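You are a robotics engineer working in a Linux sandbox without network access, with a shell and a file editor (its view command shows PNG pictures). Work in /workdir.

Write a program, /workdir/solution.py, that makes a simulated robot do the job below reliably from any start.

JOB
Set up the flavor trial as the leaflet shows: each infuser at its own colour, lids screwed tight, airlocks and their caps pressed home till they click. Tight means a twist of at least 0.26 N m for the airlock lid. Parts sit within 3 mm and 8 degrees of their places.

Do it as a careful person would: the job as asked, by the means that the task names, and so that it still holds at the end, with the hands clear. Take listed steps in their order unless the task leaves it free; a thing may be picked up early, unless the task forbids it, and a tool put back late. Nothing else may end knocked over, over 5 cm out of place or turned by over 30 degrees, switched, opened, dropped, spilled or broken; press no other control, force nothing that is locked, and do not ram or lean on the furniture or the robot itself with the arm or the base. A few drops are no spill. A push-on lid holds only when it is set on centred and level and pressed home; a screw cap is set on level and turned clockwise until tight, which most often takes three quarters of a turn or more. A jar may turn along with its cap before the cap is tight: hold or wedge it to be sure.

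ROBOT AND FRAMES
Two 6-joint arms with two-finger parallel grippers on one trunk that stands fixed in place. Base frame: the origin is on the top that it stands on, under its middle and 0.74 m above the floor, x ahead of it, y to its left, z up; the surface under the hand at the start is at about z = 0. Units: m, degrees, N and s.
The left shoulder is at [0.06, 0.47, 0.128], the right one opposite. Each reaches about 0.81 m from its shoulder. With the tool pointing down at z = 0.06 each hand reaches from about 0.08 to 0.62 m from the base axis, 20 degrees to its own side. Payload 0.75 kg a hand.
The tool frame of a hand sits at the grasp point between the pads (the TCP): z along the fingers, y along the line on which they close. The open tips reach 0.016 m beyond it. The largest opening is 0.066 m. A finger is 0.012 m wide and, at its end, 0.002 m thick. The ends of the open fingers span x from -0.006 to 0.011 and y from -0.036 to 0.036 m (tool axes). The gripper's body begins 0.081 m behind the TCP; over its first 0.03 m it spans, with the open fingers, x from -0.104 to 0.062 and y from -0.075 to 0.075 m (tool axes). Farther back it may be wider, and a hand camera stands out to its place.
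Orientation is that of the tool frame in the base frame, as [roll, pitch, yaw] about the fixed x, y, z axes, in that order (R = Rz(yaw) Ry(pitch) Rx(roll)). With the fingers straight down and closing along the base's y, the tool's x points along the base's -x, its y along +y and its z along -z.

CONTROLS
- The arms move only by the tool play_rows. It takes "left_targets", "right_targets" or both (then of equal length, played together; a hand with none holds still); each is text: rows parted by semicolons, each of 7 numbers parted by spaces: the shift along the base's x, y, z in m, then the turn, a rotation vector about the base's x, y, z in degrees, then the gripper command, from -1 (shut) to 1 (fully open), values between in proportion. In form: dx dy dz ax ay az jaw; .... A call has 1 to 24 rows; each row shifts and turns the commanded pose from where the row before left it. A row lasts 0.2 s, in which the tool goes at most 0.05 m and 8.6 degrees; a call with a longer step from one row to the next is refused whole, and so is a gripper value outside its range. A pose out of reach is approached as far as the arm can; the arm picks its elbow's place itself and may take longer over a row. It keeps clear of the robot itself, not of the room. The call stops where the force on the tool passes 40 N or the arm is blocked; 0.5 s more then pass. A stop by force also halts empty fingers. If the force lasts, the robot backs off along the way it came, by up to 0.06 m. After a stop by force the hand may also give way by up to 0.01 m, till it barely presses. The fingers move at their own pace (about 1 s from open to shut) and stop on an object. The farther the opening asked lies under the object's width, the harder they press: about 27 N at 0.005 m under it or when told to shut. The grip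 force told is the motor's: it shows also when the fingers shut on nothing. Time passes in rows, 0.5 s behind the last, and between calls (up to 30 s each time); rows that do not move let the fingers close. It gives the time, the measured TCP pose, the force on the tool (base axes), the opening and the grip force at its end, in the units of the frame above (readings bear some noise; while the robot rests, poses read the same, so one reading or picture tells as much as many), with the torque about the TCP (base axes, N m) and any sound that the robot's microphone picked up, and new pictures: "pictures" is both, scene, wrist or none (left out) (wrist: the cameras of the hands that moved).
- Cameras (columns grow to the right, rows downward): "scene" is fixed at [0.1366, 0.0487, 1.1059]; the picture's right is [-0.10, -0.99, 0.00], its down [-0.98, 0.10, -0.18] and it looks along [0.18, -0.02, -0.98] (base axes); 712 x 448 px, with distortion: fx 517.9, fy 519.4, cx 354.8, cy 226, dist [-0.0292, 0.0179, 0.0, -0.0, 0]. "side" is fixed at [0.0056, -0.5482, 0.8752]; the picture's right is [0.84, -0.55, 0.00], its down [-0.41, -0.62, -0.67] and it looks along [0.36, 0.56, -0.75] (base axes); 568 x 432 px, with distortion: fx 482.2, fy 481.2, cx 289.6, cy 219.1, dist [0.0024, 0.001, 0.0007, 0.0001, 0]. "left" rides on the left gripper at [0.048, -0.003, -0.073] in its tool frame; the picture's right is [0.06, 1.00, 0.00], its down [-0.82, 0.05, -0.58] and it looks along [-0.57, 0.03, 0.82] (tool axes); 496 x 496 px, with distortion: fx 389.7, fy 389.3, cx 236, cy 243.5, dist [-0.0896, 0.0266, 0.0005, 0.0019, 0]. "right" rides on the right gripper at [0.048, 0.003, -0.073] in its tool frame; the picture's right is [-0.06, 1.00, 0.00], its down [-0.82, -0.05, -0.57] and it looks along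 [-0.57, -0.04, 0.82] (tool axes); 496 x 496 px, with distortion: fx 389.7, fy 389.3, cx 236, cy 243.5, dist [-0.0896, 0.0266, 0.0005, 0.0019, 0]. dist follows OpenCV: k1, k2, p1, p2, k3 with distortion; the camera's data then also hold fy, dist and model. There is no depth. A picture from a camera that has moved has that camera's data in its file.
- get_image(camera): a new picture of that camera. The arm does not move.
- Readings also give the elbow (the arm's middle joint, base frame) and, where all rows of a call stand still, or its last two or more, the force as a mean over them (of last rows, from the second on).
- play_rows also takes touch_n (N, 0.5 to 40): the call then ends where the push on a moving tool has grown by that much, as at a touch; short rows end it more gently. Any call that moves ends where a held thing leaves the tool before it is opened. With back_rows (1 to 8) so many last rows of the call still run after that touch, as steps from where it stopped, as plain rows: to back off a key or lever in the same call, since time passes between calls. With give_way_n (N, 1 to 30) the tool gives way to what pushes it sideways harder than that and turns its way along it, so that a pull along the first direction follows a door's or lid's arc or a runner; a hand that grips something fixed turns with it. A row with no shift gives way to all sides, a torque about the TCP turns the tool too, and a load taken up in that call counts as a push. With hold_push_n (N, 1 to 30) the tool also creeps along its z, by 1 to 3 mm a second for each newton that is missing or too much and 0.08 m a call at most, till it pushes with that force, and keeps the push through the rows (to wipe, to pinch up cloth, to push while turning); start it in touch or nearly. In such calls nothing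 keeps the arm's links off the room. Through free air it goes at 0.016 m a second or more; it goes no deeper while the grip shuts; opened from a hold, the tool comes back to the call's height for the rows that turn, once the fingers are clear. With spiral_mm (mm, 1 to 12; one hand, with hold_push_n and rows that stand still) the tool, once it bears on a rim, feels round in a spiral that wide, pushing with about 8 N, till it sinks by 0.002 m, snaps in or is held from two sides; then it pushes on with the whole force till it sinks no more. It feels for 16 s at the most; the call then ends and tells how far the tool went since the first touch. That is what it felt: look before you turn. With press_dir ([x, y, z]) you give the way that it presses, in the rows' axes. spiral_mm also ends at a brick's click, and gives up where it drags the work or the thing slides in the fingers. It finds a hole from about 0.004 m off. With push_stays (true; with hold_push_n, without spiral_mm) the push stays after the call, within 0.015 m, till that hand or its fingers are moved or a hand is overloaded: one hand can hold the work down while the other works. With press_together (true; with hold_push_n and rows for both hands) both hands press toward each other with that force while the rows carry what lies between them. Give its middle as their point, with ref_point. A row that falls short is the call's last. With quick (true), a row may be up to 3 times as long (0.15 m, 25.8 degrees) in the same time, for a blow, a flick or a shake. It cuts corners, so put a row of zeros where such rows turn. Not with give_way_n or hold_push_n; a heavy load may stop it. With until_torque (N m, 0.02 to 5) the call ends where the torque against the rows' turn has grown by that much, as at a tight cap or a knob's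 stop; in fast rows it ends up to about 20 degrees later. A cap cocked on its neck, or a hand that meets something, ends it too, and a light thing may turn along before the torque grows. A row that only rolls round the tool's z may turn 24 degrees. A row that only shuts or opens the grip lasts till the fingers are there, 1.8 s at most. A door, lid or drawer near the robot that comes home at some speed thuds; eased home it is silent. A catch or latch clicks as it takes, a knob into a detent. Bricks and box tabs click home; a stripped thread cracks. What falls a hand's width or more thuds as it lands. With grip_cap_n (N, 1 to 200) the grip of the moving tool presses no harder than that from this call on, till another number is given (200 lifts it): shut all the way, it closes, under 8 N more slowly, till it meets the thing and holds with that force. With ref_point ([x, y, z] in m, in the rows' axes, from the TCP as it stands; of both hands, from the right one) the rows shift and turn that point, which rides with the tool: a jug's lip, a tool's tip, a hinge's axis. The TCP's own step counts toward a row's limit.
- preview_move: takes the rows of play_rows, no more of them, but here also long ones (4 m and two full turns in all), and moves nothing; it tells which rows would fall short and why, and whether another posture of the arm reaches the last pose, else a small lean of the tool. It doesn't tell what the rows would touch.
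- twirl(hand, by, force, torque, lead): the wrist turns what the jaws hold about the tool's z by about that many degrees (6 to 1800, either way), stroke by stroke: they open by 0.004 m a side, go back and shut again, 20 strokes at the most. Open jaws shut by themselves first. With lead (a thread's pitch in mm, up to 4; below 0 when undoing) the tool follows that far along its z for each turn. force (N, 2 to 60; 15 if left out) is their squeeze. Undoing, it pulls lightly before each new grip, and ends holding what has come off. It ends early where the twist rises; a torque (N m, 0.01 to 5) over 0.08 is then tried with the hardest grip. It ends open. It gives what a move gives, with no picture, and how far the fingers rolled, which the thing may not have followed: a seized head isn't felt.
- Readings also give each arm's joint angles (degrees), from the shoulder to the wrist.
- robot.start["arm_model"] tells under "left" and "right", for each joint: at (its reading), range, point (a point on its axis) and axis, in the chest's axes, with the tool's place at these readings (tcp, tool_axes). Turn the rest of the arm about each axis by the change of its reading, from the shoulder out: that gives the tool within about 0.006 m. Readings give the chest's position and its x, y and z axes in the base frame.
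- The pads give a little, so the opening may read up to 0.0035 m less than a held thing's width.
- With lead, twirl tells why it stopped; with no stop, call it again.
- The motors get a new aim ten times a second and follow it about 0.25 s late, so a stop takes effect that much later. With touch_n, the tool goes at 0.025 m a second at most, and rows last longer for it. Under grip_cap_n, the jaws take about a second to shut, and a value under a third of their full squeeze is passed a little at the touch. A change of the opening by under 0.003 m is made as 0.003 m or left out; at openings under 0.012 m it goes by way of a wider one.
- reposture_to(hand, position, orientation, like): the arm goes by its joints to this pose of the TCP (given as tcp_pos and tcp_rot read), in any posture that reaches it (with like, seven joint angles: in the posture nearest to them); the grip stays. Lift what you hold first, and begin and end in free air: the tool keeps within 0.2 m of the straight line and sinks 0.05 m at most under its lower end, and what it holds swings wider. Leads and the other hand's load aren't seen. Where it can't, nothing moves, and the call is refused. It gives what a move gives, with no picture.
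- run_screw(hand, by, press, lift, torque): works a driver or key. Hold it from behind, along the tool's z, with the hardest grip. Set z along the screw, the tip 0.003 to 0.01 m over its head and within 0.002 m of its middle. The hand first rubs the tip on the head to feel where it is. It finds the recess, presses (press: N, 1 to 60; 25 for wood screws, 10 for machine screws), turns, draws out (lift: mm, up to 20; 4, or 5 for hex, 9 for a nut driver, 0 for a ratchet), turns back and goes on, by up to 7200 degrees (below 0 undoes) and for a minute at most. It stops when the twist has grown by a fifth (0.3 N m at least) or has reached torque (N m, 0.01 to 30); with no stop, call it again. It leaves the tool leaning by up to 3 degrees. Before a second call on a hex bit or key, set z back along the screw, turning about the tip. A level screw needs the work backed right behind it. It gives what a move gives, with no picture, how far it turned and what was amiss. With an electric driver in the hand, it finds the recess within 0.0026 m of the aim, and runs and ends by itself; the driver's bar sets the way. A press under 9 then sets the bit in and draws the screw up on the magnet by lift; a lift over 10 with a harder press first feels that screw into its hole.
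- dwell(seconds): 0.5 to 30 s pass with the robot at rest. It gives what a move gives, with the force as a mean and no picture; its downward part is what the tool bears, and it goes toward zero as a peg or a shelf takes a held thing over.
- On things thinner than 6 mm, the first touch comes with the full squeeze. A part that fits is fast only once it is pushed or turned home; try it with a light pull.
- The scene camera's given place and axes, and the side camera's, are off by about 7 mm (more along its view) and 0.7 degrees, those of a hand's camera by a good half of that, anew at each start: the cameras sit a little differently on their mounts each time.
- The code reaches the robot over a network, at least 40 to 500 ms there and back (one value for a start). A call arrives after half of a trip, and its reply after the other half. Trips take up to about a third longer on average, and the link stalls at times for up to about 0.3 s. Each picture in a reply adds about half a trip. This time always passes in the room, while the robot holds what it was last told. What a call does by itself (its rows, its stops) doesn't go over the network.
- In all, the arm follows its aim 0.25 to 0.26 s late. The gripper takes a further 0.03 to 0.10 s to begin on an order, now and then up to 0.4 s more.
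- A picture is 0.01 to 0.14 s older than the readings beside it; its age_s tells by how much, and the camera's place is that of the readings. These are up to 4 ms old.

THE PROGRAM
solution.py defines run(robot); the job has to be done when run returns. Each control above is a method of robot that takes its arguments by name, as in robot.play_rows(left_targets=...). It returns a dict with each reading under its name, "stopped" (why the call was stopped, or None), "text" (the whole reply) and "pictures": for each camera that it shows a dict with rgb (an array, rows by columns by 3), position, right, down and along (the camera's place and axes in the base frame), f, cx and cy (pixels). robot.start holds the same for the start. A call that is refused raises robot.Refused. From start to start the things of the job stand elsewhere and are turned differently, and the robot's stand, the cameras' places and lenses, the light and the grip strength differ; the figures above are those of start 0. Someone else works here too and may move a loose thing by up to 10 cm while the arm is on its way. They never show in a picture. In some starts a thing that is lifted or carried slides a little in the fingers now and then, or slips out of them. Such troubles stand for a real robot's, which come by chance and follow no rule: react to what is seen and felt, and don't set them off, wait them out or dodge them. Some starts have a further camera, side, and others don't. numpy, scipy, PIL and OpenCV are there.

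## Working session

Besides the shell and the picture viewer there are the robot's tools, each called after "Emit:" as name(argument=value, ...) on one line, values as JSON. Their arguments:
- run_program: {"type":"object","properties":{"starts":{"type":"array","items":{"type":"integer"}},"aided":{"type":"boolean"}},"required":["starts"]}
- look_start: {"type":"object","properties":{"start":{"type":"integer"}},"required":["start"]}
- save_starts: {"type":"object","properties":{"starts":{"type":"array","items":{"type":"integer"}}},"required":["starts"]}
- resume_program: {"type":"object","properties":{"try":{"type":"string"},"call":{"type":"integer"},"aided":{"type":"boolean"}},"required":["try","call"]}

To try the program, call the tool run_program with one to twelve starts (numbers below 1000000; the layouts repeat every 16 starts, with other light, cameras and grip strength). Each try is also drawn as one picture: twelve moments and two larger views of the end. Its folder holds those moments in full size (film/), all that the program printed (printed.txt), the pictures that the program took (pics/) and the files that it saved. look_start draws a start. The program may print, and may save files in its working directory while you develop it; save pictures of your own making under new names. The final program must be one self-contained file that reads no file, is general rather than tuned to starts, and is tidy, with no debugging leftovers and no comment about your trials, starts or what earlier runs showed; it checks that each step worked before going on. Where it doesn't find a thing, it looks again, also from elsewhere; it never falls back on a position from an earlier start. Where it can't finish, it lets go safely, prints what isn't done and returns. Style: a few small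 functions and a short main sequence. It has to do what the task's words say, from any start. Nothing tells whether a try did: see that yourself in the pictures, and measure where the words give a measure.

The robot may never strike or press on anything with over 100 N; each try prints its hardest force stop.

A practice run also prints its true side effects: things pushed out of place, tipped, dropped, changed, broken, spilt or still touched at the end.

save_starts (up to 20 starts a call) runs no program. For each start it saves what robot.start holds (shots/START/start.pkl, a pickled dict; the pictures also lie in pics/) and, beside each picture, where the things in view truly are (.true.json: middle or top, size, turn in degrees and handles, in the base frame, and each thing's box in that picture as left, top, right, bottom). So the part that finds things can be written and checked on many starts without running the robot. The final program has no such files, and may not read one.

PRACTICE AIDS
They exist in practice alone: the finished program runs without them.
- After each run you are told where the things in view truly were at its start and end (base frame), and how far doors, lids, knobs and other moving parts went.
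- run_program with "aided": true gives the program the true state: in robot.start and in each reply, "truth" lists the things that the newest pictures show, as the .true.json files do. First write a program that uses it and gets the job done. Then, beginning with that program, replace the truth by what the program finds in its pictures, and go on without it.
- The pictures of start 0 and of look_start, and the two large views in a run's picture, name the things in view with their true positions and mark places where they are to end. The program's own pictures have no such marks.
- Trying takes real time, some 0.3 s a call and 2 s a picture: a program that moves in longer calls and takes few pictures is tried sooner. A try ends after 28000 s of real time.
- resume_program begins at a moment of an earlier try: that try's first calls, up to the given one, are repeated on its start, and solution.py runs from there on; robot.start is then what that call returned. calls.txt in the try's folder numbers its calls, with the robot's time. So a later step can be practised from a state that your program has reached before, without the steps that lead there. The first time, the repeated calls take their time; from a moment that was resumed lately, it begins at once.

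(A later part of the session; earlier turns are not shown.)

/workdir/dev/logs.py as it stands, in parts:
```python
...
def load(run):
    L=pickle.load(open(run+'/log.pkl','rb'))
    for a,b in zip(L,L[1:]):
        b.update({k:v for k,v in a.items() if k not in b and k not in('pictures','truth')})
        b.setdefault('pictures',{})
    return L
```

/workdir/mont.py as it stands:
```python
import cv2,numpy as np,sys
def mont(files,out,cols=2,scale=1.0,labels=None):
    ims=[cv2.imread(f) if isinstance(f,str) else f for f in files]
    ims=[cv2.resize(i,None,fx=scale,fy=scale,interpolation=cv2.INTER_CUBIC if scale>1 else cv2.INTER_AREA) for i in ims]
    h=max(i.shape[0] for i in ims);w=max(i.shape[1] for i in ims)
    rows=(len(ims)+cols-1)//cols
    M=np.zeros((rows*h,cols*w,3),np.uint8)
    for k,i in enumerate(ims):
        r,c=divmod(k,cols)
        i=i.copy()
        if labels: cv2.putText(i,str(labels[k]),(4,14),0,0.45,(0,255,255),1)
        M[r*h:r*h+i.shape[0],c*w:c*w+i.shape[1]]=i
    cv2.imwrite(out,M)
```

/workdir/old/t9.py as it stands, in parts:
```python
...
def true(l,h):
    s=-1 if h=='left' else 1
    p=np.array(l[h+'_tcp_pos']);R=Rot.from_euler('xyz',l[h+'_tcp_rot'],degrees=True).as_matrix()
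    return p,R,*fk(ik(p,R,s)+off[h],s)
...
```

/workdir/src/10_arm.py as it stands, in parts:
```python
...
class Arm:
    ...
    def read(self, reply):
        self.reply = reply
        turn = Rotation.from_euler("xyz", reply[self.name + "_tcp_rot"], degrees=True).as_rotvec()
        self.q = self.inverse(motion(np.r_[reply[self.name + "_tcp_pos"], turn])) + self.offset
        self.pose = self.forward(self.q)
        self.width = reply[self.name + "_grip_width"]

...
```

```bash
cd /workdir && cat src/45_plan.py
```

```text
# ---------------------------------------------------------------- choosing how to take and put

STANDOFF = 0.055
TURNS = DEG * np.arange(0, 360, 10)
# How far the hand may lean from a part's axis (degrees), and what that costs.
STANDING_TILTS = {0: 0, -12: 0.2, 12: 0.4, -24: 1, 24: 1.5, -36: 3, 36: 3.5, 46: 6}
LYING_TILTS = {-42: 0, -55: 1, -70: 3, 55: 4, 70: 6, -90: 6, 90: 7, -110: 8, 110: 8, -130: 9, 130: 9}
DETOUR = 6.0
PEEKS = MM * np.array(list(product(range(-130, 60, 10), range(0, 80, 10), (18, 30, 42))))


@dataclass
class Move:
    cost: float
    part: Thing
    slot: int
    arm: Arm = None
    take: np.ndarray = None    # the tool's pose at the part
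    opening: float = WIDEST
    direct: bool = False       # whether it goes straight to its slot, without a stop on the table


def grasp_of(kind, tilt, hold):
    """The tool's pose in the frame of a part that it holds."""
    return shift(z=hold) @ leaning(0, tilt * DEG) @ shift(-PAD, 0, -kind.depth)


def opening_for(kind, gap=0.008):
    return min(2 * (kind.radius + gap), WIDEST)


def peek_pose(kind, grasp):
    """A near pose of the tool, in the frame of the part when home, from which its camera sees past the held part to its place."""
    def pixels(points):
        p = apply(inv(grasp @ CAMERA), points)
        return 50 + 83 * p[..., :2] / p[..., 2:]

    sight = np.ones((100, 100), np.uint8)
    for shape in (kind.outline(), *apply(grasp, finger_outlines(2 * kind.radius))):
        cv2.fillConvexPoly(sight, cv2.convexHull(pixels(shape).astype(np.int32)), 0)
    seen = sample(sight, pixels(ring(GOES_ON.get(kind, JAR).radius, 0)[::2, :3] - PEEKS[:, None])).mean(1)
    return shift(*PEEKS[np.argmin(norm(PEEKS) - 0.2 * seen)]) @ shift(z=kind.entry - kind.seat) @ grasp


def work_cost(bench, arm, poses, opening, solids, bound=np.inf, load=None):
    """What it costs to be at each of these poses, at the last one with a load: strain of the arm and want of room."""
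    cost = max(arm.strain(pose) for pose in poses)
    if cost >= bound:
        return np.inf
    balls = [arm.balls(pose, opening) for pose in poses[:-1]] + [arm.balls(poses[-1], opening, load)]
    lowest = min(points[:, 2].min() for points, _ in balls)
    return cost + excess(-min(bench.room(each, solids, -0.009) for each in balls), -0.012, 0.004) + excess(-lowest, 0, 0.002)


def best_turn(bench, arm, poses_at, opening, solids, turns=TURNS, load=None):
    """The cheapest turn about a part's axis, and its cost. Staying as the hand is now has a small advantage."""
    best = np.inf, None
    for turn in turns:
        poses = poses_at(turn)
        change = min(angle_between(poses[0], arm.pose) / (8 * DEG), 1) * 0.8 + 0.2 * abs(arm.inverse(poses[0])[5]) / np.pi
        cost = change + work_cost(bench, arm, poses, opening, solids, best[0] - change, load)
        best = (cost, turn) if cost < best[0] else best
    return best


def plan(bench, part, slot, direct=False):
    """The best way to take a part that is meant for a slot, or (slot None) for a better place on the table."""
    kind, moves = part.kind, [Move(np.inf, part, slot)]
    around_part, around_place = bench.solids([part, *bench.stack(part.slot)]), bench.solids([part, *bench.stack(slot)])
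    standing, upside_down = part.pose[2, 2] > 0.9, part.pose[2, 2] < -0.9
    for (tilt, awkward), arm in product((STANDING_TILTS if standing else LYING_TILTS).items(), bench.arms):
        grasp = grasp_of(kind, tilt, kind.height / 2 if upside_down else kind.hold)
        if awkward > min(move.cost for move in moves):
            continue
        takes = []
        for opening, cramped in {opening_for(kind, 0.0045): 1.5, opening_for(kind): 0}.items():
            cost, turn = best_turn(bench, arm, lambda t: [part.pose @ spin(t) @ grasp @ shift(z=-z) for z in (0, STANDOFF / 2, STANDOFF)], opening, around_part)
            takes.append((cost + cramped + awkward, opening, turn))
        cost, opening, turn = min(takes)
        if cost < np.inf:
            take = part.pose @ spin(turn) @ grasp
            if slot is not None and not upside_down:
                moves.append(Move(cost + plan_put(bench, arm, kind, grasp, slot, around_place)[0], part, slot, arm, take, opening, True))
            if not direct and not (standing and kind is THERMOMETER):
                moves.append(Move(cost - 0.7 * awkward + DETOUR + 1, part, slot, arm, take, opening))
    return min(moves, key=lambda move: move.cost)


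def plan_put(bench, arm, kind, grasp, slot, solids):
    tool = shift(z=kind.release - kind.seat) @ grasp
    poses = np.array([tool, tool @ shift(z=-STANDOFF), peek_pose(kind, grasp)])
    place, load = bench.place(kind, slot), apply(inv(grasp), kind.outline())
    return best_turn(bench, arm, lambda t: place @ spin(t) @ poses, opening_for(kind), solids, load=load)


def plan_stop(bench, arm):
    """Where and how to put the held part down so that it is easy to take on to the holder: the part's pose."""
    part, kind, solids = arm.held, arm.held.kind, bench.solids()
    spots = np.array([(x, y, 0.02) for x in np.arange(0.1, 0.52, 0.02) for y in np.arange(-0.24, 0.25, 0.02)])
    rooms = np.array([min(bench.room((p[None], np.zeros(1)), solids, -1), 0.075) - 0.1 * abs(p[1]) for p in spots])
    options = []
    for _ in range(4):
        at = spots[rooms.argmax()]
        rooms[norm(spots - at) < 0.06] = -1
        for tilt, heading in [(0, 0)] * (0 in kind.tilts) + [(90, heading) for heading in TURNS[::3]]:
            rest = resting(kind, shift(*at[:2]) @ spin(heading), tilt)
            cost, turn = best_turn(bench, arm, lambda t: [rest @ spin(t) @ arm.grasp @ shift(z=-z) for z in (0, STANDOFF)],
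                                   opening_for(kind), solids, TURNS[::18] if tilt else TURNS)
            if cost < min([40, *(option[0] for option in options)]):
                onward = plan(bench.foresee(kind), Thing(kind, part.look, rest), WELL if kind is THERMOMETER else 1, direct=True)
                options.append((cost + min(onward.cost, 40), rest @ spin(turn)))
    if not options:
        raise Mishap(f"there is no room to put the {kind.name} down")
    return min(options, key=lambda option: option[0])[1]


def next_move(bench, kind):
    """Pairs the loose parts of a kind with their slots, and gives the easiest of these moves."""
    loose = sorted((part for part in bench.parts if part.kind is kind and part.slot is None), key=lambda part: part.middle()[1, 3])
    free = [slot for slot in ([WELL] if kind is THERMOMETER else range(WELL)) if all(part.kind is not kind for part in bench.stack(slot))]
    slots = [bench.tags.index(part.look) for part in loose] if kind is INFUSER else sorted(free, key=lambda slot: bench.place(kind, slot)[1, 3])
    move = min((plan(bench, part, slot) for part, slot in zip(loose, slots)), key=lambda move: move.cost - (move.slot == 1))
    if move.arm is None:
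        raise Mishap(f"the {kind.name} is out of reach")
    return move
```

```bash
cd /workdir && cat src/50_skills.py src/90_main.py dev/log.py
```

```text
# ---------------------------------------------------------------- taking and putting

def pick_up(bench, move):
    """Looks at the part from close by till the plan holds, closes on it and checks the grip. Gives the final plan."""
    part, kind = move.part, move.part.kind
    for _ in range(4):
        arm = move.arm
        arm.opening = move.opening
        bench.travel(arm, move.take @ shift(z=-STANDOFF))
        if not bench.examine(arm.view(), part):
            raise Mishap(f"the {kind.name} is not where it was")
        move = plan(bench, part, move.slot)
        if move.arm is arm and apart(arm.pose, move.take @ shift(z=-STANDOFF)) < 0.015 and angle_between(arm.pose, move.take) < 12 * DEG:
            break
    else:
        raise Mishap(f"no way to take the {kind.name} was found")
    arm.opening, seen = move.opening, part.middle()
    line_up(arm, move.take @ shift(z=kind.hold + kind.depth - kind.height - 0.02), 1.2 * MM)
    if not bench.examine(arm.view(), part, 3) or apart(part.middle(), seen) > 0.004:
        raise Mishap(f"the {kind.name} has moved")
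    reach_in(arm, shift(*(part.middle() - seen)[:3, 3]) @ move.take)
    arm.grip(0)
    arm.held, arm.grasp, part.slot = part, squared(inv(part.pose) @ arm.pose), None
    check_grip(arm)
    return move


def line_up(arm, pose, within=0.7 * MM):
    """Brings the tool exactly to a pose close by."""
    arm.aim = arm.q
    arm.go(arm.line(shift(z=0.006) @ pose))
    arm.settle(pose, within)


def reach_in(arm, pose):
    """Brings the open fingers round a part."""
    arm.go(arm.line(pose, 0.01))
    if 0.003 < (inv(arm.pose) @ pose)[2, 3] < 0.008:
        arm.aim = arm.q
        arm.go(arm.line(pose, 0.01))
    if (inv(arm.pose) @ pose)[2, 3] > 0.004:
        arm.blocked()


def untwisted(grasp):
    """The same grasp with the round part turned about its axis so that the fingers close along its y."""
    return spin(np.pi / 2 - bearing(grasp[:3, 1])) @ grasp


def squared(grasp):
    """The grasp that the pads make of it: they bring the part to their middle, with its axis across their line."""
    grasp = untwisted(grasp)
    return shift(grasp[0, 3], 0, grasp[2, 3]) @ pitch(np.arctan2(grasp[0, 2], grasp[2, 2]))


def holding(arm):
    return 1.4 * arm.held.kind.radius < arm.width < 2 * arm.held.kind.radius + 0.002


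def check_grip(arm):
    if not holding(arm):
        raise Mishap(f"the {arm.held.kind.name} is not between the fingers as it should be")


def see_held(arm, view):
    """Measures how the part lies in the fingers. Tells whether it is seen there."""
    part, kind = arm.held, HELD_BODY if arm.held.kind is BODY else arm.held.kind
    check_grip(arm)
    grasp = squared(arm.grasp)
    for slide in (2, 6):
        found = fit(view, kind.edges, arm.pose @ inv(grasp), spread(slide, 0.7, slide, 0.7, 1.5 * slide, 0.01), apply(grasp, [PAD, 0, kind.depth]))
        if found.match > kind.least:
            part.pose, arm.grasp = found.pose, untwisted(inv(found.pose) @ arm.pose)
            return True
    return False


def see_place(bench, view, kind, slot):
    """Measures where a part of this kind has to go: its pose when it is home."""
    seated = [part for part in bench.parts if part.slot is not None]
    at = np.array([*SLOTS[slot], HOLDER.height])
    found = fit(view.without(seated), HOLDER.edges, bench.holder.pose, spread(3, 3, 1.5, 0.2, 0.2, 0.7), at)
    place = shift(*apply(found.pose, [*SLOTS[slot], kind.seat]))
    if found.match < HOLDER.least or found.seen < 0.07:
        place = bench.place(kind, slot)
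        if kind not in GOES_ON:
            raise Mishap("the holder is not where it was")
    else:
        bench.holder.pose = shift(*found.pose[:2, 3]) @ spin(bearing(found.pose[:3, 0]))
    if kind not in GOES_ON:
        return place
    base = next(part for part in bench.stack(slot) if part.kind is GOES_ON[kind])
    found = see_in_stack(view, base.kind, shift(z=base.kind.seat - kind.seat) @ place, 0.8)
    if found is None:
        raise Mishap(f"the {base.kind.name} is not seen in its place")
    base.pose = found.pose
    return shift(z=kind.seat - kind.entry) @ shift(*apply(found.pose, [0, 0, kind.entry - base.kind.seat]))


def see_in_stack(view, kind, pose, rise):
    """Fits a part of a stack, which may have rocked in its pocket. Gives None if it is not there."""
    shape = MOUNTED_BODY if kind is BODY else kind
    found = fit(view, shape.edges, pose, spread(1.5, 1.5, rise, 1.5, 1.5, 0.01), UP * (0.03 - kind.seat))
    return found if found.match > shape.least and found.seen > 0.2 else None


def put_in(bench, arm, slot):
    """Lines the held part up with its place by sight, lowers it into it and lets go."""
    part, kind = arm.held, arm.held.kind
    turn = plan_put(bench, arm, kind, squared(arm.grasp), slot, bench.solids(bench.stack(slot)))[1]
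    if turn is None:
        raise Mishap(f"the {kind.name}'s place is out of reach")
    bench.travel(arm, bench.place(kind, slot) @ spin(turn) @ peek_pose(kind, arm.grasp))
    view = arm.view()
    if not see_held(arm, view):
        raise Mishap(f"the {kind.name} is not seen in the fingers")
    seat = see_place(bench, view.without([part], 5), kind, slot)
    feel_in(arm, seat @ spin(turn))
    part.slot, part.pose = slot, seat
    let_go(arm)
    check_seat(arm.view(), part)
    part.done = arm.clicked or kind not in FASTENINGS


def feel_in(arm, seat):
    """Lowers the held part till it is seen to be in. Where it meets a rim, it hops on along a spiral."""
    kind = arm.held.kind
    low_enough = min(kind.release + 0.008, 0.75 * kind.entry + 0.25 * kind.release)
    for k in range(18):
        aside = (0.0005 + 0.009 * kind.hold) * np.sqrt(k)
        grasp, seated = arm.grasp, seat @ shift(aside * np.cos(2.4 * k), aside * np.sin(2.4 * k)) @ arm.grasp
        lower(arm, seated, kind)
        if see_held(arm, arm.view()) and apply(inv(seat) @ arm.held.pose, ring(kind.radius, kind.seat)[:, :3])[:, 2].max() < low_enough:
            return
        arm.aim, arm.grasp = arm.q, grasp
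        arm.go(arm.line(shift(z=kind.entry + 0.009 - kind.seat) @ seated))
        see_held(arm, arm.view())
    raise Mishap(f"the {kind.name} does not go in")


def lower(arm, seated, kind):
    """Takes the held part down through the entry of its place in short steps, till it is there or rests on something."""
    def at(height):
        return shift(z=height - kind.seat) @ seated

    arm.clicked, height, free_lag = False, kind.entry + 0.005, np.inf
    line_up(arm, at(height))
    while True:
        lag = (arm.pose - at(height))[2, 3]
        free_lag = np.clip(lag, 0, free_lag)
        if height + lag < kind.release + 0.001 or lag > free_lag + 0.004:
            return
        height -= 0.0035
        arm.go(arm.line(at(height), 0.003))


def let_go(arm):
    """Eases off, opens and draws back along the fingers."""
    part, arm.held = arm.held, None
    arm.play([arm.q])
    arm.grip(opening_for(part.kind))
    if part.kind is LID and part.slot is not None:
        come_off_lid(arm)
    arm.go(arm.line(arm.pose @ shift(z=-STANDOFF)))


def come_off_lid(arm):
    """A lid may cling to one of the open pads and would be lifted with it. Sliding the fingers down a little frees it."""
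    aside = 0
    for _ in range(4):
        arm.go(arm.line(shift(z=-0.003) @ arm.forward(arm.aim) @ shift(y=aside / 2)))
        found = fit(arm.view(), LID.edges, shift(z=0.003) @ arm.pose @ inv(squared(arm.grasp)), spread(2, 2.5, 3, 2, 2, 0.01))
        aside = apply(inv(arm.pose) @ found.pose, UP * LID.hold)[1]
        if abs(aside) < 0.0033:
            break


def check_seat(view, part):
    kind, seat = part.kind, part.pose
    found = see_in_stack(view, kind, *((shift(z=0.003) @ seat, 3) if kind is LID else (seat, 1.2)))
    if found is None:
        part.slot = part.pose = None
        raise Mishap(f"the {kind.name} did not stay in its place")
    part.pose = found.pose


def set_down(bench, arm):
    """Puts the held part on the table."""
    part, rest = arm.held, plan_stop(bench, arm)
    bench.travel(arm, shift(z=0.025) @ rest @ arm.grasp)
    see_held(arm, arm.view())
    line_up(arm, shift(z=0.01) @ rest @ arm.grasp, 0.002)
    arm.go(arm.line(shift(z=-0.001) @ rest @ arm.grasp, 0.004))
    part.pose = rest
    let_go(arm)


# ---------------------------------------------------------------- screwing and pressing

TIGHT = 0.3    # N m beyond the friction of wrist and thread; the job asks for 0.26


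def stand_over(bench, part, grasp, opening, roll=None):
    """Brings an upright hand over a part of a stack and looks at it. Gives the arm and the part's pose, taken as upright."""
    solids, place = bench.solids(bench.stack(part.slot)), bench.place(part.kind, part.slot)
    options = [(*best_turn(bench, arm, lambda t: [place @ spin(t) @ grasp], opening, solids), arm) for arm in bench.arms]
    _, turn, arm = min(options, key=lambda option: option[0] + 10 * option[2].span(place @ grasp))
    if roll is not None:
        turn += arm.sign * arm.inverse(place @ spin(turn) @ grasp)[5] - roll
    arm.opening = max(opening, 0.05)
    bench.travel(arm, arm.raised(place @ spin(turn) @ grasp, place[2, 3] + part.kind.height + 0.04))
    part.pose = place
    check_seat(arm.view(), part)
    return arm, shift(*apply(part.pose, UP * grasp[2, 3])) @ shift(z=-grasp[2, 3]) @ spin(turn)


def screw_down(bench, lid):
    """Runs the lid down its thread in long strokes. To tighten it, the jar is leant till it wedges in its pocket."""
    grasp, running = shift(z=0.018) @ leaning(0), []
    for finishing in (False, False, True, False, True):
        arm, pose = stand_over(bench, lid, grasp, WIDEST, -155 * DEG)
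        line_up(arm, shift(z=0.02) @ pose @ grasp, 1.2 * MM)
        reach_in(arm, pose @ grasp)
        arm.grip(0, 200 if finishing else 20)
        arm.held, arm.grasp = lid, grasp
        check_grip(arm)
        if finishing:
            lid.done = tighten(arm, pose, bench.holder.pose[:3, 1], np.median(running[:5])) > TIGHT
        else:
            running += [twist(arm, pose, 61 * DEG) for _ in range(5)]
        let_go(arm)
        if lid.done:
            return
    raise Mishap("the lid does not get tight")


def tighten(arm, centre, axis, friction):
    """Leans the stack about an axis, step by step, while turning its lid, and sets it upright again. Gives the largest twist."""
    most = 0
    for lean in np.arange(4.5, 9.1, 0.75) * DEG:
        most = max(most, twist(arm, centre, 7 * DEG, lean * axis) - friction)
        if most > 1.3 * TIGHT:
            break
    twist(arm, centre, 7 * DEG)
    return most


def twist(arm, centre, angle, lean=np.zeros(3)):
    """Turns the held lid clockwise, bearing on it lightly, with its stack leant by a rotation vector. Gives the wrist's torque."""
    upright = shift(*centre[:2, 3], arm.pose[2, 3]) @ leaning(bearing(-arm.forward(arm.aim)[:3, 0]) - angle)
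    q = arm.inverse(motion(np.r_[0, 0, 0, lean], np.r_[centre[:2, 3], 0.02]) @ upright) + arm.leaning_on(5 * -UP)
    arm.go([np.r_[q[:5], roll] for roll in np.linspace(arm.aim[5], q[5], int(angle / (6.5 * DEG)) + 2)[1:]])
    return -arm.pose[:3, 2] @ arm.reply[arm.name + "_moment"]


def press_home(bench, part):
    """Presses straight down, harder and harder, till the part snaps in. A body is pressed on the tube in its mouth."""
    opening, sunk = (0.0, 0.006) if part.kind is BODY else (0.012, 0)
    grasp = shift(z=part.kind.height - sunk) @ leaning(0) @ shift(-PAD, 0, -0.015)
    arm, pose = stand_over(bench, part, grasp, opening)
    arm.grip(opening)
    arm.clicked = False
    line_up(arm, shift(z=sunk + 0.005) @ pose @ grasp)
    arm.go(arm.line(shift(z=0.001) @ pose @ grasp, 0.004))
    for force in range(8, 50, 5):
        q = arm.inverse(shift(z=(arm.pose - pose @ grasp)[2, 3]) @ pose @ grasp)
        if arm.play([q + arm.leaning_on(force * -UP)] * 2) or arm.clicked:
            break
    part.done = arm.clicked
    arm.play([arm.q])
    arm.go(arm.line(shift(z=sunk + 0.02) @ arm.pose))
    if not part.done:
        raise Mishap(f"the {part.kind.name} did not click")


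FASTENINGS = {LID: screw_down, BODY: press_home, CAP: press_home}


# ---------------------------------------------------------------- the job

def prepare(bench):
    """Learns where the things and the hands are."""
    bench.survey()
    calibrate(bench)
    bench.rack.pose = None
    bench.survey()


def locate(bench, part):
    """Has a closer look at a part where the fixed camera leaves a doubt."""
    if part.kind is THERMOMETER:
        bench.find_thermometer()
    elif part.pose is not None and (part.kind is BODY or part.likeness < 0.4):
        bench.inspect(part, part.pose)
    if part.pose is None:
        bench.search(part)


def clear_away(bench, part):
    """Moves a part aside if it would be hard to get at once the stacks have grown beside it."""
    if part.pose is None:
        bench.search(part)
    later = plan(bench.foresee(part.kind), part, 1).cost
    if later > 12 and later > (move := plan(bench, part, None)).cost + 1:
        set_down(bench, pick_up(bench, move).arm)


def advance(bench, kind):
    """Does the next thing that is left to do for the parts of a kind."""
    parts = [part for part in bench.parts if part.kind is kind and not part.done]
    for part in parts:
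        if part.slot is not None:
            return FASTENINGS[kind](bench, part)
        if part.pose is None:
            locate(bench, part)
    if parts:
        move = pick_up(bench, next_move(bench, kind))
        put_in(bench, move.arm, move.slot) if move.direct else set_down(bench, move.arm)


def recover(bench):
    """Frees the hands after a mishap, and sees whether the holder is still in its place."""
    for arm in bench.arms:
        part = arm.held
        if part and part.slot is None and holding(arm):
            put_in(bench, arm, WELL) if part.kind is THERMOMETER else set_down(bench, arm)
        elif part:
            if part.slot is None:
                part.pose = None
            let_go(arm)
        elif not arm.parked:
            arm.play([arm.q])
            arm.play(arm.line(arm.pose @ shift(z=-0.03)))
    bench.check_holder()


def persist(step, bench, *details):
    """Does a step, again and again till it works. Gives up when too much has gone wrong."""
    for attempt in range(8):
        try:
            if attempt:
                recover(bench)
            return step(bench, *details)
        except (Mishap, bench.robot.Refused) as mishap:
            print("Trying again:", mishap)
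    raise Mishap("too much went wrong")


def run(robot):
    bench = Bench(robot)
    try:
        persist(prepare, bench)
        for part in bench.parts[::-1]:
            persist(locate, bench, part)
        for part in bench.parts:
            if part.kind in (LID, BODY, BELL, CAP):
                persist(clear_away, bench, part)
        for kind in ORDER:
            while not all(part.done for part in bench.parts if part.kind is kind):
                persist(advance, bench, kind)
        print("The flavor trial is set up.")
    except Mishap:
        print("Not done:", ", ".join(part.kind.name for part in bench.parts if not part.done))
    for arm in bench.arms:
        bench.park(arm)


# ======================= dev layer (never in the final program)
import pickle as _pk, os as _os, time as _time, traceback as _tb, json as _json, sys as _sys
np.set_printoptions(suppress=True, precision=1, linewidth=220)
class _D: n = 0; truth = []; fits = []; ov = {}; robot = None; t = 0; bench = None; log = None
_CFG = _json.load(open('/workdir/dev/cfg.json'))
def say(*a):
    if _D.log is None: _D.log = open('dev.txt', 'w')
    print('[%d]' % _D.n, *a, file=_D.log, flush=True)
class Recorder:
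    def __init__(s, robot): s._r = robot; s.start = robot.start; s.Refused = robot.Refused
    def __getattr__(s, name):
        f = getattr(s._r, name)
        def g(**kw):
            o = f(**kw); _D.n += 1; _D.t = o.get('t', _D.t)
            if o.get('truth'): _D.truth = o['truth']
            for p in (o.get('pictures') or {}).values(): p['n'] = _D.n
            h = [l for l in o['text'].splitlines() if l.startswith('heard')]
            if h: say('   HEARD', h)
            if o.get('stopped'): say('   STOPPED', o['stopped'][:150])
            if _D.bench is not None and name != 'get_image':
                nm = 'left' if 'left_targets' in kw or kw.get('hand') == 'left' else 'right'; P = np.array(o[nm + '_tcp_pos']); fr = _sys._getframe(1); ch = []
                while fr and len(ch) < 4: ch.append(fr.f_code.co_name); fr = fr.f_back; ch = [c for c in ch if c not in ('play', '_play2', 'go', 'g')]
                T = sorted((t for t in _D.truth if norm(np.array(t['centre'][:2]) - P[:2]) < .05), key=lambda t: -t['centre'][2])[:3]
                if not hasattr(_D, 'cl'): _D.cl = open('calls.log', 'w')
                print(_D.n, nm[0], '<'.join(ch[:2]), (P * 1000).round(1), 'F', np.array(o[nm + '_ft_force']), 'w %.1f' % (o[nm + '_grip_width'] * 1000), *['%s%s/%s/%.0f' % (t['name'].split()[-1][:3], [round(v * 1000) for v in t['centre']], t['tilt'], t['yaw']) for t in T], file=_D.cl, flush=True)
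            return o
        return g
def _true(name, at):
    T = [t for t in _D.truth if name.split()[-1] in t['name'] and ('holder' in name) == ('holder' in t['name'])]
    return min(T, key=lambda t: norm(np.array(t['centre']) - at), default=None)
_fit = fit
def fit(view, edges_for, pose, sigma, pivot=np.zeros(3), draws=4000):
    f = _fit(view, edges_for, pose, sigma, pivot, draws); kind = getattr(edges_for, '__self__', None); n = view.picture.get('n', 0); who = _sys._getframe(1).f_code.co_name
    if who in ('refit', 'see_in_stack', '<genexpr>'): who = _sys._getframe(2).f_code.co_name
    if n not in _D.ov: _D.ov = {n: view.rgb[..., ::-1].copy()}; _os.makedirs('ov', exist_ok=True); _pk.dump(dict(view.picture, rgb=cv2.imencode('.png', view.rgb)[1]), open('ov/%04d.pic' % n, 'wb'))
    uv, _, seen = view.lay(edges_for((inv(f.pose) @ view.pose)[:3, 3]), f.pose); im = _D.ov[n]
    for p, s in zip(uv, seen):
        if abs(p).max() < 5000: cv2.circle(im, (int(round(p[0])), int(round(p[1]))), 1, ((0, 255, 0) if f.match > getattr(kind, 'least', .3) else (0, 0, 255)) if s else (128, 128, 128), -1)
    cv2.imwrite('ov/%04d.jpg' % n, im[::-1, ::-1] if im.shape[0] == im.shape[1] else im)
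    txt = ''; t = None
    if kind is not None:
        c = apply(f.pose, [0, 0, kind.height / 2]); t = _true(kind.name, c)
        txt = 'moved %s' % ((c - apply(pose, [0, 0, kind.height / 2])) * 1000) + (' tilt %.1f' % (np.arccos(min(f.pose[2, 2], 1)) / DEG))
        if t and norm(c - t['centre']) < .05: txt += ' | err %s tilt %s' % ((c - t['centre']) * 1000, t['tilt'])
    _D.fits.append(dict(n=n, who=who, kind=getattr(kind, 'name', None), cam=view.pose, open=cv2.imencode('.png', view.open)[1], prior=pose, sigma=sigma, pivot=pivot, pose=f.pose, match=f.match, truth=t))
    if who != '<genexpr>' or f.match > .45 or kind is THERMOMETER: say('  fit', who, getattr(kind, 'name', 'fingers').split()[-1], '%.2f/%.2f' % (f.match, f.seen), txt)
    return f
def _wrap(name, before=None, after=None):
    f = globals()[name]
    def g(*a, **k):
        if before: say(name, before(*a, **k))
        r = f(*a, **k)
        if after: say(name, '->', after(r, *a, **k))
        return r
    globals()[name] = g
    for k in FASTENINGS:
        if FASTENINGS[k] is f: FASTENINGS[k] = g
def _mv(m):
    if m.arm is None: return 'none'
    g = untwisted(inv(m.part.pose) @ m.take)
    return '%s %s slot %s tilt %.0f head %.0f open %.0f cost %.1f turn %s at %s' % (m.part.kind.name, m.arm.name, m.slot, np.arctan2(g[0, 2], -g[2, 2]) / DEG, bearing(-m.take[:3, 0]) / DEG, m.opening * 1000, m.cost, m.direct, m.part.middle()[:3, 3] * 1000)
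def _T(at):
    L = _true('lid', at); J = _true('jar', at - [0, 0, .05]); H = _true('holder', at)
    if not (L and J and H): return ''
    return '| lid %s/%s rel %.0f jar %.0f holder %s %.0f' % ([round(v * 1000) for v in L['centre']], L['tilt'], (L['yaw'] - J['yaw']) % 360, J['yaw'], [round(v * 1000) for v in H['centre'][:2]], H['yaw'])
def _st(a): r = a.reply; return 'F %s Mz %.2f w %.1f g %.0f' % (np.array(r[a.name + '_ft_force']), r[a.name + '_moment'][2], a.width * 1000, r[a.name + '_gripper_force'])
_wrap('pick_up', lambda b, m: _mv(m), lambda r, b, m: _mv(r) + ' ' + _st(r.arm) + ' grasp off %s' % ((inv(r.arm.grasp) @ shift(z=r.part.kind.hold))[:3, 3] * 1000))
_wrap('reach_in', None, lambda r, a, p: '%s %s' % ((inv(p) @ a.pose)[:3, 3] * 1000, _st(a)))
_wrap('lower', None, lambda r, a, s, k: '%s %s' % (r, ' '.join(_D.trace[-12:])))
_wrap('twist', None, lambda r, a, c, an, l=np.zeros(3): '%.2f lean %.1f q6 %.0f off %s z %.1f %s %s' % (r, norm(l) / DEG, a.sign * a.q[5] / DEG, (a.pose - c)[:2, 3] * 1000, a.pose[2, 3] * 1000, _st(a), _T(c[:3, 3])))
for _n in ('screw_down', 'press_home'): _wrap(_n, lambda b, p: '%s slot %s' % (p.kind.name, p.slot))
_wrap('spot', None, lambda r, v, t, *a: '%s %.2f %s%s' % (t.kind.name, r[0], r[1][:2, 3] * 1000, ' fallen' if a and a[0] else ''))
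_wrap('set_down', lambda b, a: a.held.kind.name)
_play = Arm.play; _D.trace = []
def _play2(s, path, **kw):
    r = _play(s, path, **kw); who = _sys._getframe(1).f_code.co_name; who2 = _sys._getframe(2).f_code.co_name if who == 'go' else who
    e = (s.pose - s.forward(path[-1]))[:3, 3] * 1000
    if who2 == 'line_up': _D.trace = []
    if who2 == 'settle' and _sys._getframe(4).f_code.co_name == 'lower': _D.trace.append('s(%.1f,%.1f,%.1f)' % tuple(e))
    if who2 == 'lower':
        _D.trace.append('%.0f(%.1f,%.1f,%.1f|%.0f)' % (_sys._getframe(2).f_locals['height'] * 1000, *e, s.reply[s.name + '_ft_force'][2]))
    if who2 == 'press_home': L = _sys._getframe(2 if who == 'go' else 1).f_locals; say('   press', L.get('force'), (s.pose - L['pose'] @ L['grasp'])[:3, 3] * 1000, _st(s))
    return r
Arm.play = _play2
def _dump(bench):
    rs = bench.robot; bench.robot = None
    for a in bench.arms: a.robot = None
    keep = [a.reply for a in bench.arms]
    for a in bench.arms: a.reply = {k: v for k, v in a.reply.items() if k != 'pictures'}
    st = dict(arms=[dict(vars(a)) for a in bench.arms], bench={k: v for k, v in vars(bench).items() if k not in ('arms', 'parts', 'holder', 'rack', 'thermometer', 'misses')},
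              things=[{k: v for k, v in vars(t).items() if k != 'kind'} for t in [bench.holder, bench.rack, *bench.parts]])
    st['bench']['clutter'] = bench.clutter.astype(np.float16)
    st['bench']['bare'] = (dict(bench.bare.picture, rgb=cv2.imencode('.png', bench.bare.rgb)[1]), bench.bare.pose, cv2.imencode('.png', bench.bare.open)[1])
    _os.makedirs('st', exist_ok=True); _pk.dump(st, open('st/%d.pkl' % _D.n, 'wb'))
    bench.robot = rs
    for a, r in zip(bench.arms, keep): a.robot = rs; a.reply = r
def _step(f):
    def g(bench, *a):
        if f.__name__ == 'advance':
            _dump(bench); say('=== advance', a[0].name, 't %.0f' % _D.t)
            if a[0].name == _CFG.get('stop_at'): raise KeyboardInterrupt
        elif f.__name__ in ('locate', 'clear_away') and getattr(_D, 'resumed', 0) and _sys._getframe(1).f_code.co_name == 'persist': return
        elif f.__name__ == 'recover': say('=== recover')
        try: f(bench, *a)
        except (Mishap, bench.robot.Refused) as m:
            if _sys._getframe(1).f_code.co_name == 'persist':
                say('!!! MISHAP', m); _D.mishaps = getattr(_D, 'mishaps', 0) + 1
                if _D.mishaps >= _CFG.get('mishaps', 3): raise KeyboardInterrupt
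            raise
    return g
_prepare = prepare
def prepare(bench):
    _D.bench = bench
    if bench.robot.start.get('t', 0) < 1 : return _prepare(bench)
    _D.resumed = 1
    run_dir, _D.n = _CFG['resume']; st = _pk.load(open('/workdir/runs/%s/st/%d.pkl' % (run_dir, _D.n), 'rb'))
    for a, d in zip(bench.arms, st['arms']): vars(a).update(d, robot=bench.robot)
    vars(bench).update(st['bench'], robot=bench.robot); bench.clutter = bench.clutter.astype(np.float32)
    p, c, o = bench.bare; bench.bare = View(dict(p, rgb=cv2.imdecode(p['rgb'], 1)), c); bench.bare.open = cv2.imdecode(o, 0)
    for t, d in zip([bench.holder, bench.rack, *bench.parts], st['things']): vars(t).update(d)
advance, locate, clear_away, recover, prepare = map(_step, (advance, locate, clear_away, recover, prepare))
_init = Arm.__init__
def _init2(s, robot, name):
    if robot.start.get('t', 0) >= 1 or 'arm_model' not in robot.start:
        class R: start = _pk.load(open('/workdir/shots/0/start.pkl', 'rb'))
        _init(s, R, name); s.robot = robot
    else: _init(s, robot, name)
Arm.__init__ = _init2
_run = run
def run(robot):
    t0 = _time.time()
    try: _run(Recorder(robot))
    except KeyboardInterrupt: pass
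    except Exception: say(_tb.format_exc()); print(_tb.format_exc()[-900:])
    finally:
        _pk.dump(_D.fits, open('fits.pkl', 'wb')); say('END t %.0f real %.0f cpu %.0f mem %.0f' % (_D.t, _time.time() - t0, _time.process_time(), __import__('resource').getrusage(0).ru_maxrss / 1e3))
```

```bash
cd /workdir && cat dev/sub.py; cat dev/lib.py; cat /tmp/models.py 2>/dev/null | head -30; cat dev/t49.py dev/t50.py; ls shots | wc -l; python3 - <<'E'
import json,glob
import numpy as np
R=[]
for f in sorted(glob.glob('/workdir/shots/*/pics/*scene*.true.json')+glob.glob('/workdir/shots/*/*scene*.true.json')):
    d=json.load(open(f))
    d=d['things'] if isinstance(d,dict) and 'things' in d else d
    for t in d:
        if 'holder' in t['name']: R.append((int(f.split('/')[3]),*t['centre'][:2],t['yaw']))
R.sort(key=lambda r:(r[0]%16,r[0]))
for r in R: print(r[0]%16,r[0],np.round(r[1:],3))
E
```

```text
def sub(p,*pairs):
    p='/workdir/'+p; s=open(p).read()
    for a,b in zip(pairs[::2],pairs[1::2]):
        assert s.count(a)==1,(p,a,s.count(a)); s=s.replace(a,b)
    open(p,'w').write(s)
def between(p,a,b,new):
    p='/workdir/'+p; s=open(p).read(); i=s.index(a); j=s.index(b,i+1) if b else len(s); open(p,'w').write(s[:i]+new+s[j:])
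import glob,pickle,json,sys
exec(''.join(open(f).read() for f in sorted(glob.glob('/workdir/src/*.py'))))
np.set_printoptions(suppress=True, precision=1, linewidth=220)
def load_fits(run):
    d=sorted(glob.glob(f'/workdir/runs/{run}*'))[0]; F=pickle.load(open(d+'/fits.pkl','rb'))
    for f in F: f['dir']=d
    return F
def view_of(f):
    p=pickle.load(open('%s/ov/%04d.pic'%(f['dir'],f['n']),'rb')); p['rgb']=cv2.imdecode(p['rgb'],1)
    v=View(p,f['cam']); v.open=cv2.imdecode(f['open'],0); return v
def draw(v,edges_for,pose,col=(0,255,0),im=None):
    im=v.rgb[...,::-1].copy() if im is None else im
    uv,_,seen=v.lay(edges_for((inv(pose)@v.pose)[:3,3]),pose)
    for p,s in zip(uv,seen):
        if abs(p).max()<5000: cv2.circle(im,(int(round(p[0])),int(round(p[1]))),1,col if s else (128,128,128),-1)
    return im
class _R: pass
def bench_at(run, call):
    d=sorted(glob.glob(f'/workdir/runs/{run}*'))[0]; st=pickle.load(open(f'{d}/st/{call}.pkl','rb'))
    r=_R(); r.start=pickle.load(open('/workdir/shots/0/start.pkl','rb')); b=Bench(r)
    for a,x in zip(b.arms,st['arms']): vars(a).update(x,robot=r)
    vars(b).update(st['bench'],robot=r); b.clutter=b.clutter.astype(np.float32)
    for t,x in zip([b.holder,b.rack,*b.parts],st['things']): vars(t).update(x)
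    return b
def pic_of(run,n):
    d=sorted(glob.glob(f'/workdir/runs/{run}*'))[0]; p=pickle.load(open('%s/ov/%04d.pic'%(d,n),'rb')); p['rgb']=cv2.imdecode(p['rgb'],1); return p
def load_drops(run='039'):
    D=[]
    for f in sorted(glob.glob(f'/workdir/runs/{run}_start*/drops.pkl')):
        for d in pickle.load(open(f,'rb')): d['s']=int(f.split('start')[1].split('/')[0]); D.append(d)
    return D
def kept(p):
    v=View(dict(p,rgb=cv2.imdecode(p['rgb'],1)),p['cam']); v.open=cv2.imdecode(p['open'],0); return v
KINDS={k.name:k for k in (HOLDER,RACK,*ORDER)}
sys.path.insert(0,'/workdir')
from mont import mont
def crop(im,c,r): c=np.array(c).astype(int)+400; return cv2.copyMakeBorder(im,400,400,400,400,0)[c[1]-r:c[1]+r,c[0]-r:c[0]+r].copy()
W=((.018,.025,.078),(.004,.001,.016)); M=((.018,.078),(.0166,.078))
V={'now':BODY,'held':HELD_BODY,'two':R(walls=W,rings=M+((.0175,.025),)),
'glass':R(walls=W,rings=M+((.0172,.025),(.005,.072)),glass=True),
'collar':R(walls=W,rings=M+((.0175,.025),(.007,.017),(.007,.02),(.0035,0)))}
exec(open('/workdir/dev/lib.py').read())
R=lambda **k: replace(BODY,**k)
exec(open('/tmp/models.py').read()); A={k:[] for k in V}
for d in sorted(glob.glob('runs/040_*')+glob.glob('runs/046_*')):
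    F=load_fits(d[5:]); H=[apply(g['pose'],[0,0,.017])-g['truth']['centre'] for g in F if g['who']=='see_place' and g['kind']=='holder' and g['match']>.4 and g['truth']]
    common=np.median(H,0)*[1,1,0]
    for f in F:
        if f['kind']=='airlock body' and f['who']=='examine' and abs(f['prior'][2,2])<.3 and f['match']>.25:
            t=f['truth']['centre']+common if f['truth'] and norm(apply(f['pose'],[0,0,.039])-f['truth']['centre'])<.025 else None; v=view_of(f)
            for k,m in V.items():
                r=fit(v,m.edges,f['prior'],f['sigma'],f['pivot'],1500); c=apply(r.pose,[0,0,.039]); e=(c-t)*1000 if t is not None else np.full(3,np.nan)
                A[k].append((norm(c-v.pose[:3,3]),r.match,e@r.pose[:3,2],e[2],abs(90-np.degrees(np.arccos(r.pose[2,2])))))
for k,O in A.items():
    O=np.array(O); s='%-6s'%k
    for nm,sel in (('near',O[:,0]<.19),('far',O[:,0]>=.19)):
        o=O[sel]; s+=' | %s n%d match %.2f p5 %.2f min %.2f along %.1f+-%.1f z %.1f+-%.1f tilt %.1f'%(nm,len(o),o[:,1].mean(),np.percentile(o[:,1],5),o[:,1].min(),np.nanmean(o[:,2]),np.nanstd(o[:,2]),np.nanmean(o[:,3]),np.nanstd(o[:,3]),o[:,4].mean())
    print(s)
exec(open('/workdir/dev/lib.py').read())
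R=lambda **k: replace(HELD_BODY,**k)
M=((.018,.078),(.0166,.078)); T=((.005,.072),(.0034,.072))
V={'mouth':R(walls=(),rings=M),'m+tube':R(walls=(),rings=M+T),'m+t+floor':R(walls=(),rings=M+T+((.0172,.025),))}
A={}
for d in sorted(glob.glob('runs/040_start4[89]')+glob.glob('runs/046_*')):
    for f in load_fits(d[5:]):
        if f['kind']=='airlock body' and f['who'] in('see_place','check_seat') and f['match']>.2:
            v=view_of(f); absent=d.endswith('75'); r=fit(v,MOUNTED_BODY.edges,f['prior'],f['sigma'],f['pivot'],1500); o=[r.match]
            for k,m in V.items():
                uv,nm,seen=v.lay(m.edges((inv(r.pose)@v.pose)[:3,3]),r.pose); o.append(v.agreement(uv[None],nm,.6).sum()/max(seen.sum(),12))
            A.setdefault(absent,[]).append(o)
            if not absent and min(o[1:])<.17: print(d,f['n'],f['who'],np.array(o)*100)
for k,O in A.items(): O=np.array(O)*100; print('absent' if k else 'present',len(O),'mean',O.mean(0),'min',O.min(0),'p5',np.percentile(O,5,axis=0),'max',O.max(0))
16
0 0 [ 3.3e-01  4.0e-02 -9.0e+01]
1 1 [ 3.15e-01 -1.50e-02 -8.60e+01]
2 2 [ 3.3e-01 -1.0e-02 -9.0e+01]
3 3 [2.77e-01 1.20e-02 8.90e+01]
4 4 [ 3.61e-01  5.30e-02 -8.50e+01]
5 5 [ 3.25e-01  2.40e-02 -9.50e+01]
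6 6 [ 3.7e-01  1.3e-02 -9.0e+01]
7 7 [ 3.35e-01  7.00e-03 -9.00e+01]
8 8 [ 3.2e-01  1.6e-02 -9.1e+01]
9 9 [ 2.8e-01 -1.0e-02 -9.0e+01]
10 10 [ 3.59e-01  5.40e-02 -9.50e+01]
11 11 [ 2.8e-01 -1.0e-02 -9.0e+01]
12 12 [ 2.91e-01 -1.10e-02 -9.00e+01]
13 13 [  0.356   0.    -89.   ]
14 14 [ 3.41e-01  6.00e-02 -9.20e+01]
15 15 [ 2.68e-01 -2.20e-02 -9.20e+01]
```

```bash
cd /workdir && cat > /tmp/h.py <<'E'
exec(open('/workdir/dev/lib.py').read())
np.set_printoptions(precision=3)
R={}
for d in sorted(glob.glob('runs/0[234]*')):
    try: F=pickle.load(open(d+'/fits.pkl','rb'))
    except Exception: continue
    for f in F:
        if f.get('kind')=='holder' and f.get('truth'):
            s=int(d.split('start')[1]); R.setdefault(s%16,{}).setdefault(s,(*f['truth']['centre'][:2],f['truth']['yaw'])); break
for k in sorted(R): print(k,R[k])
E
timeout 300 python3 /tmp/h.py
```

```text
0 {16: (0.33, 0.04, -90.0), 32: (0.33, 0.04, -90.0), 48: (0.33, 0.04, -90.0)}
1 {33: (0.315, -0.015, -86.0), 49: (0.315, -0.015, -86.0), 65: (0.315, -0.015, -86.0)}
2 {34: (0.33, -0.01, -90.0)}
3 {35: (0.277, 0.012, 89.0), 67: (0.277, 0.012, 89.0)}
4 {36: (0.361, 0.053, -85.0), 52: (0.361, 0.053, -85.0), 68: (0.361, 0.053, -85.0)}
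5 {53: (0.325, 0.024, -95.0), 69: (0.325, 0.024, -95.0)}
6 {38: (0.37, 0.013, -90.0), 54: (0.37, 0.013, -90.0)}
7 {39: (0.335, 0.007, -90.0), 71: (0.335, 0.007, -90.0)}
8 {40: (0.32, 0.016, -91.0), 72: (0.32, 0.016, -91.0)}
9 {57: (0.28, -0.01, -90.0)}
10 {58: (0.359, 0.054, -95.0)}
11 {43: (0.28, -0.01, -90.0), 75: (0.28, -0.01, -90.0)}
12 {60: (0.291, -0.011, -90.0)}
13 {45: (0.356, 0.0, -89.0), 77: (0.356, 0.0, -89.0)}
14 {78: (0.341, 0.06, -92.0)}
15 {79: (0.268, -0.022, -92.0)}
```

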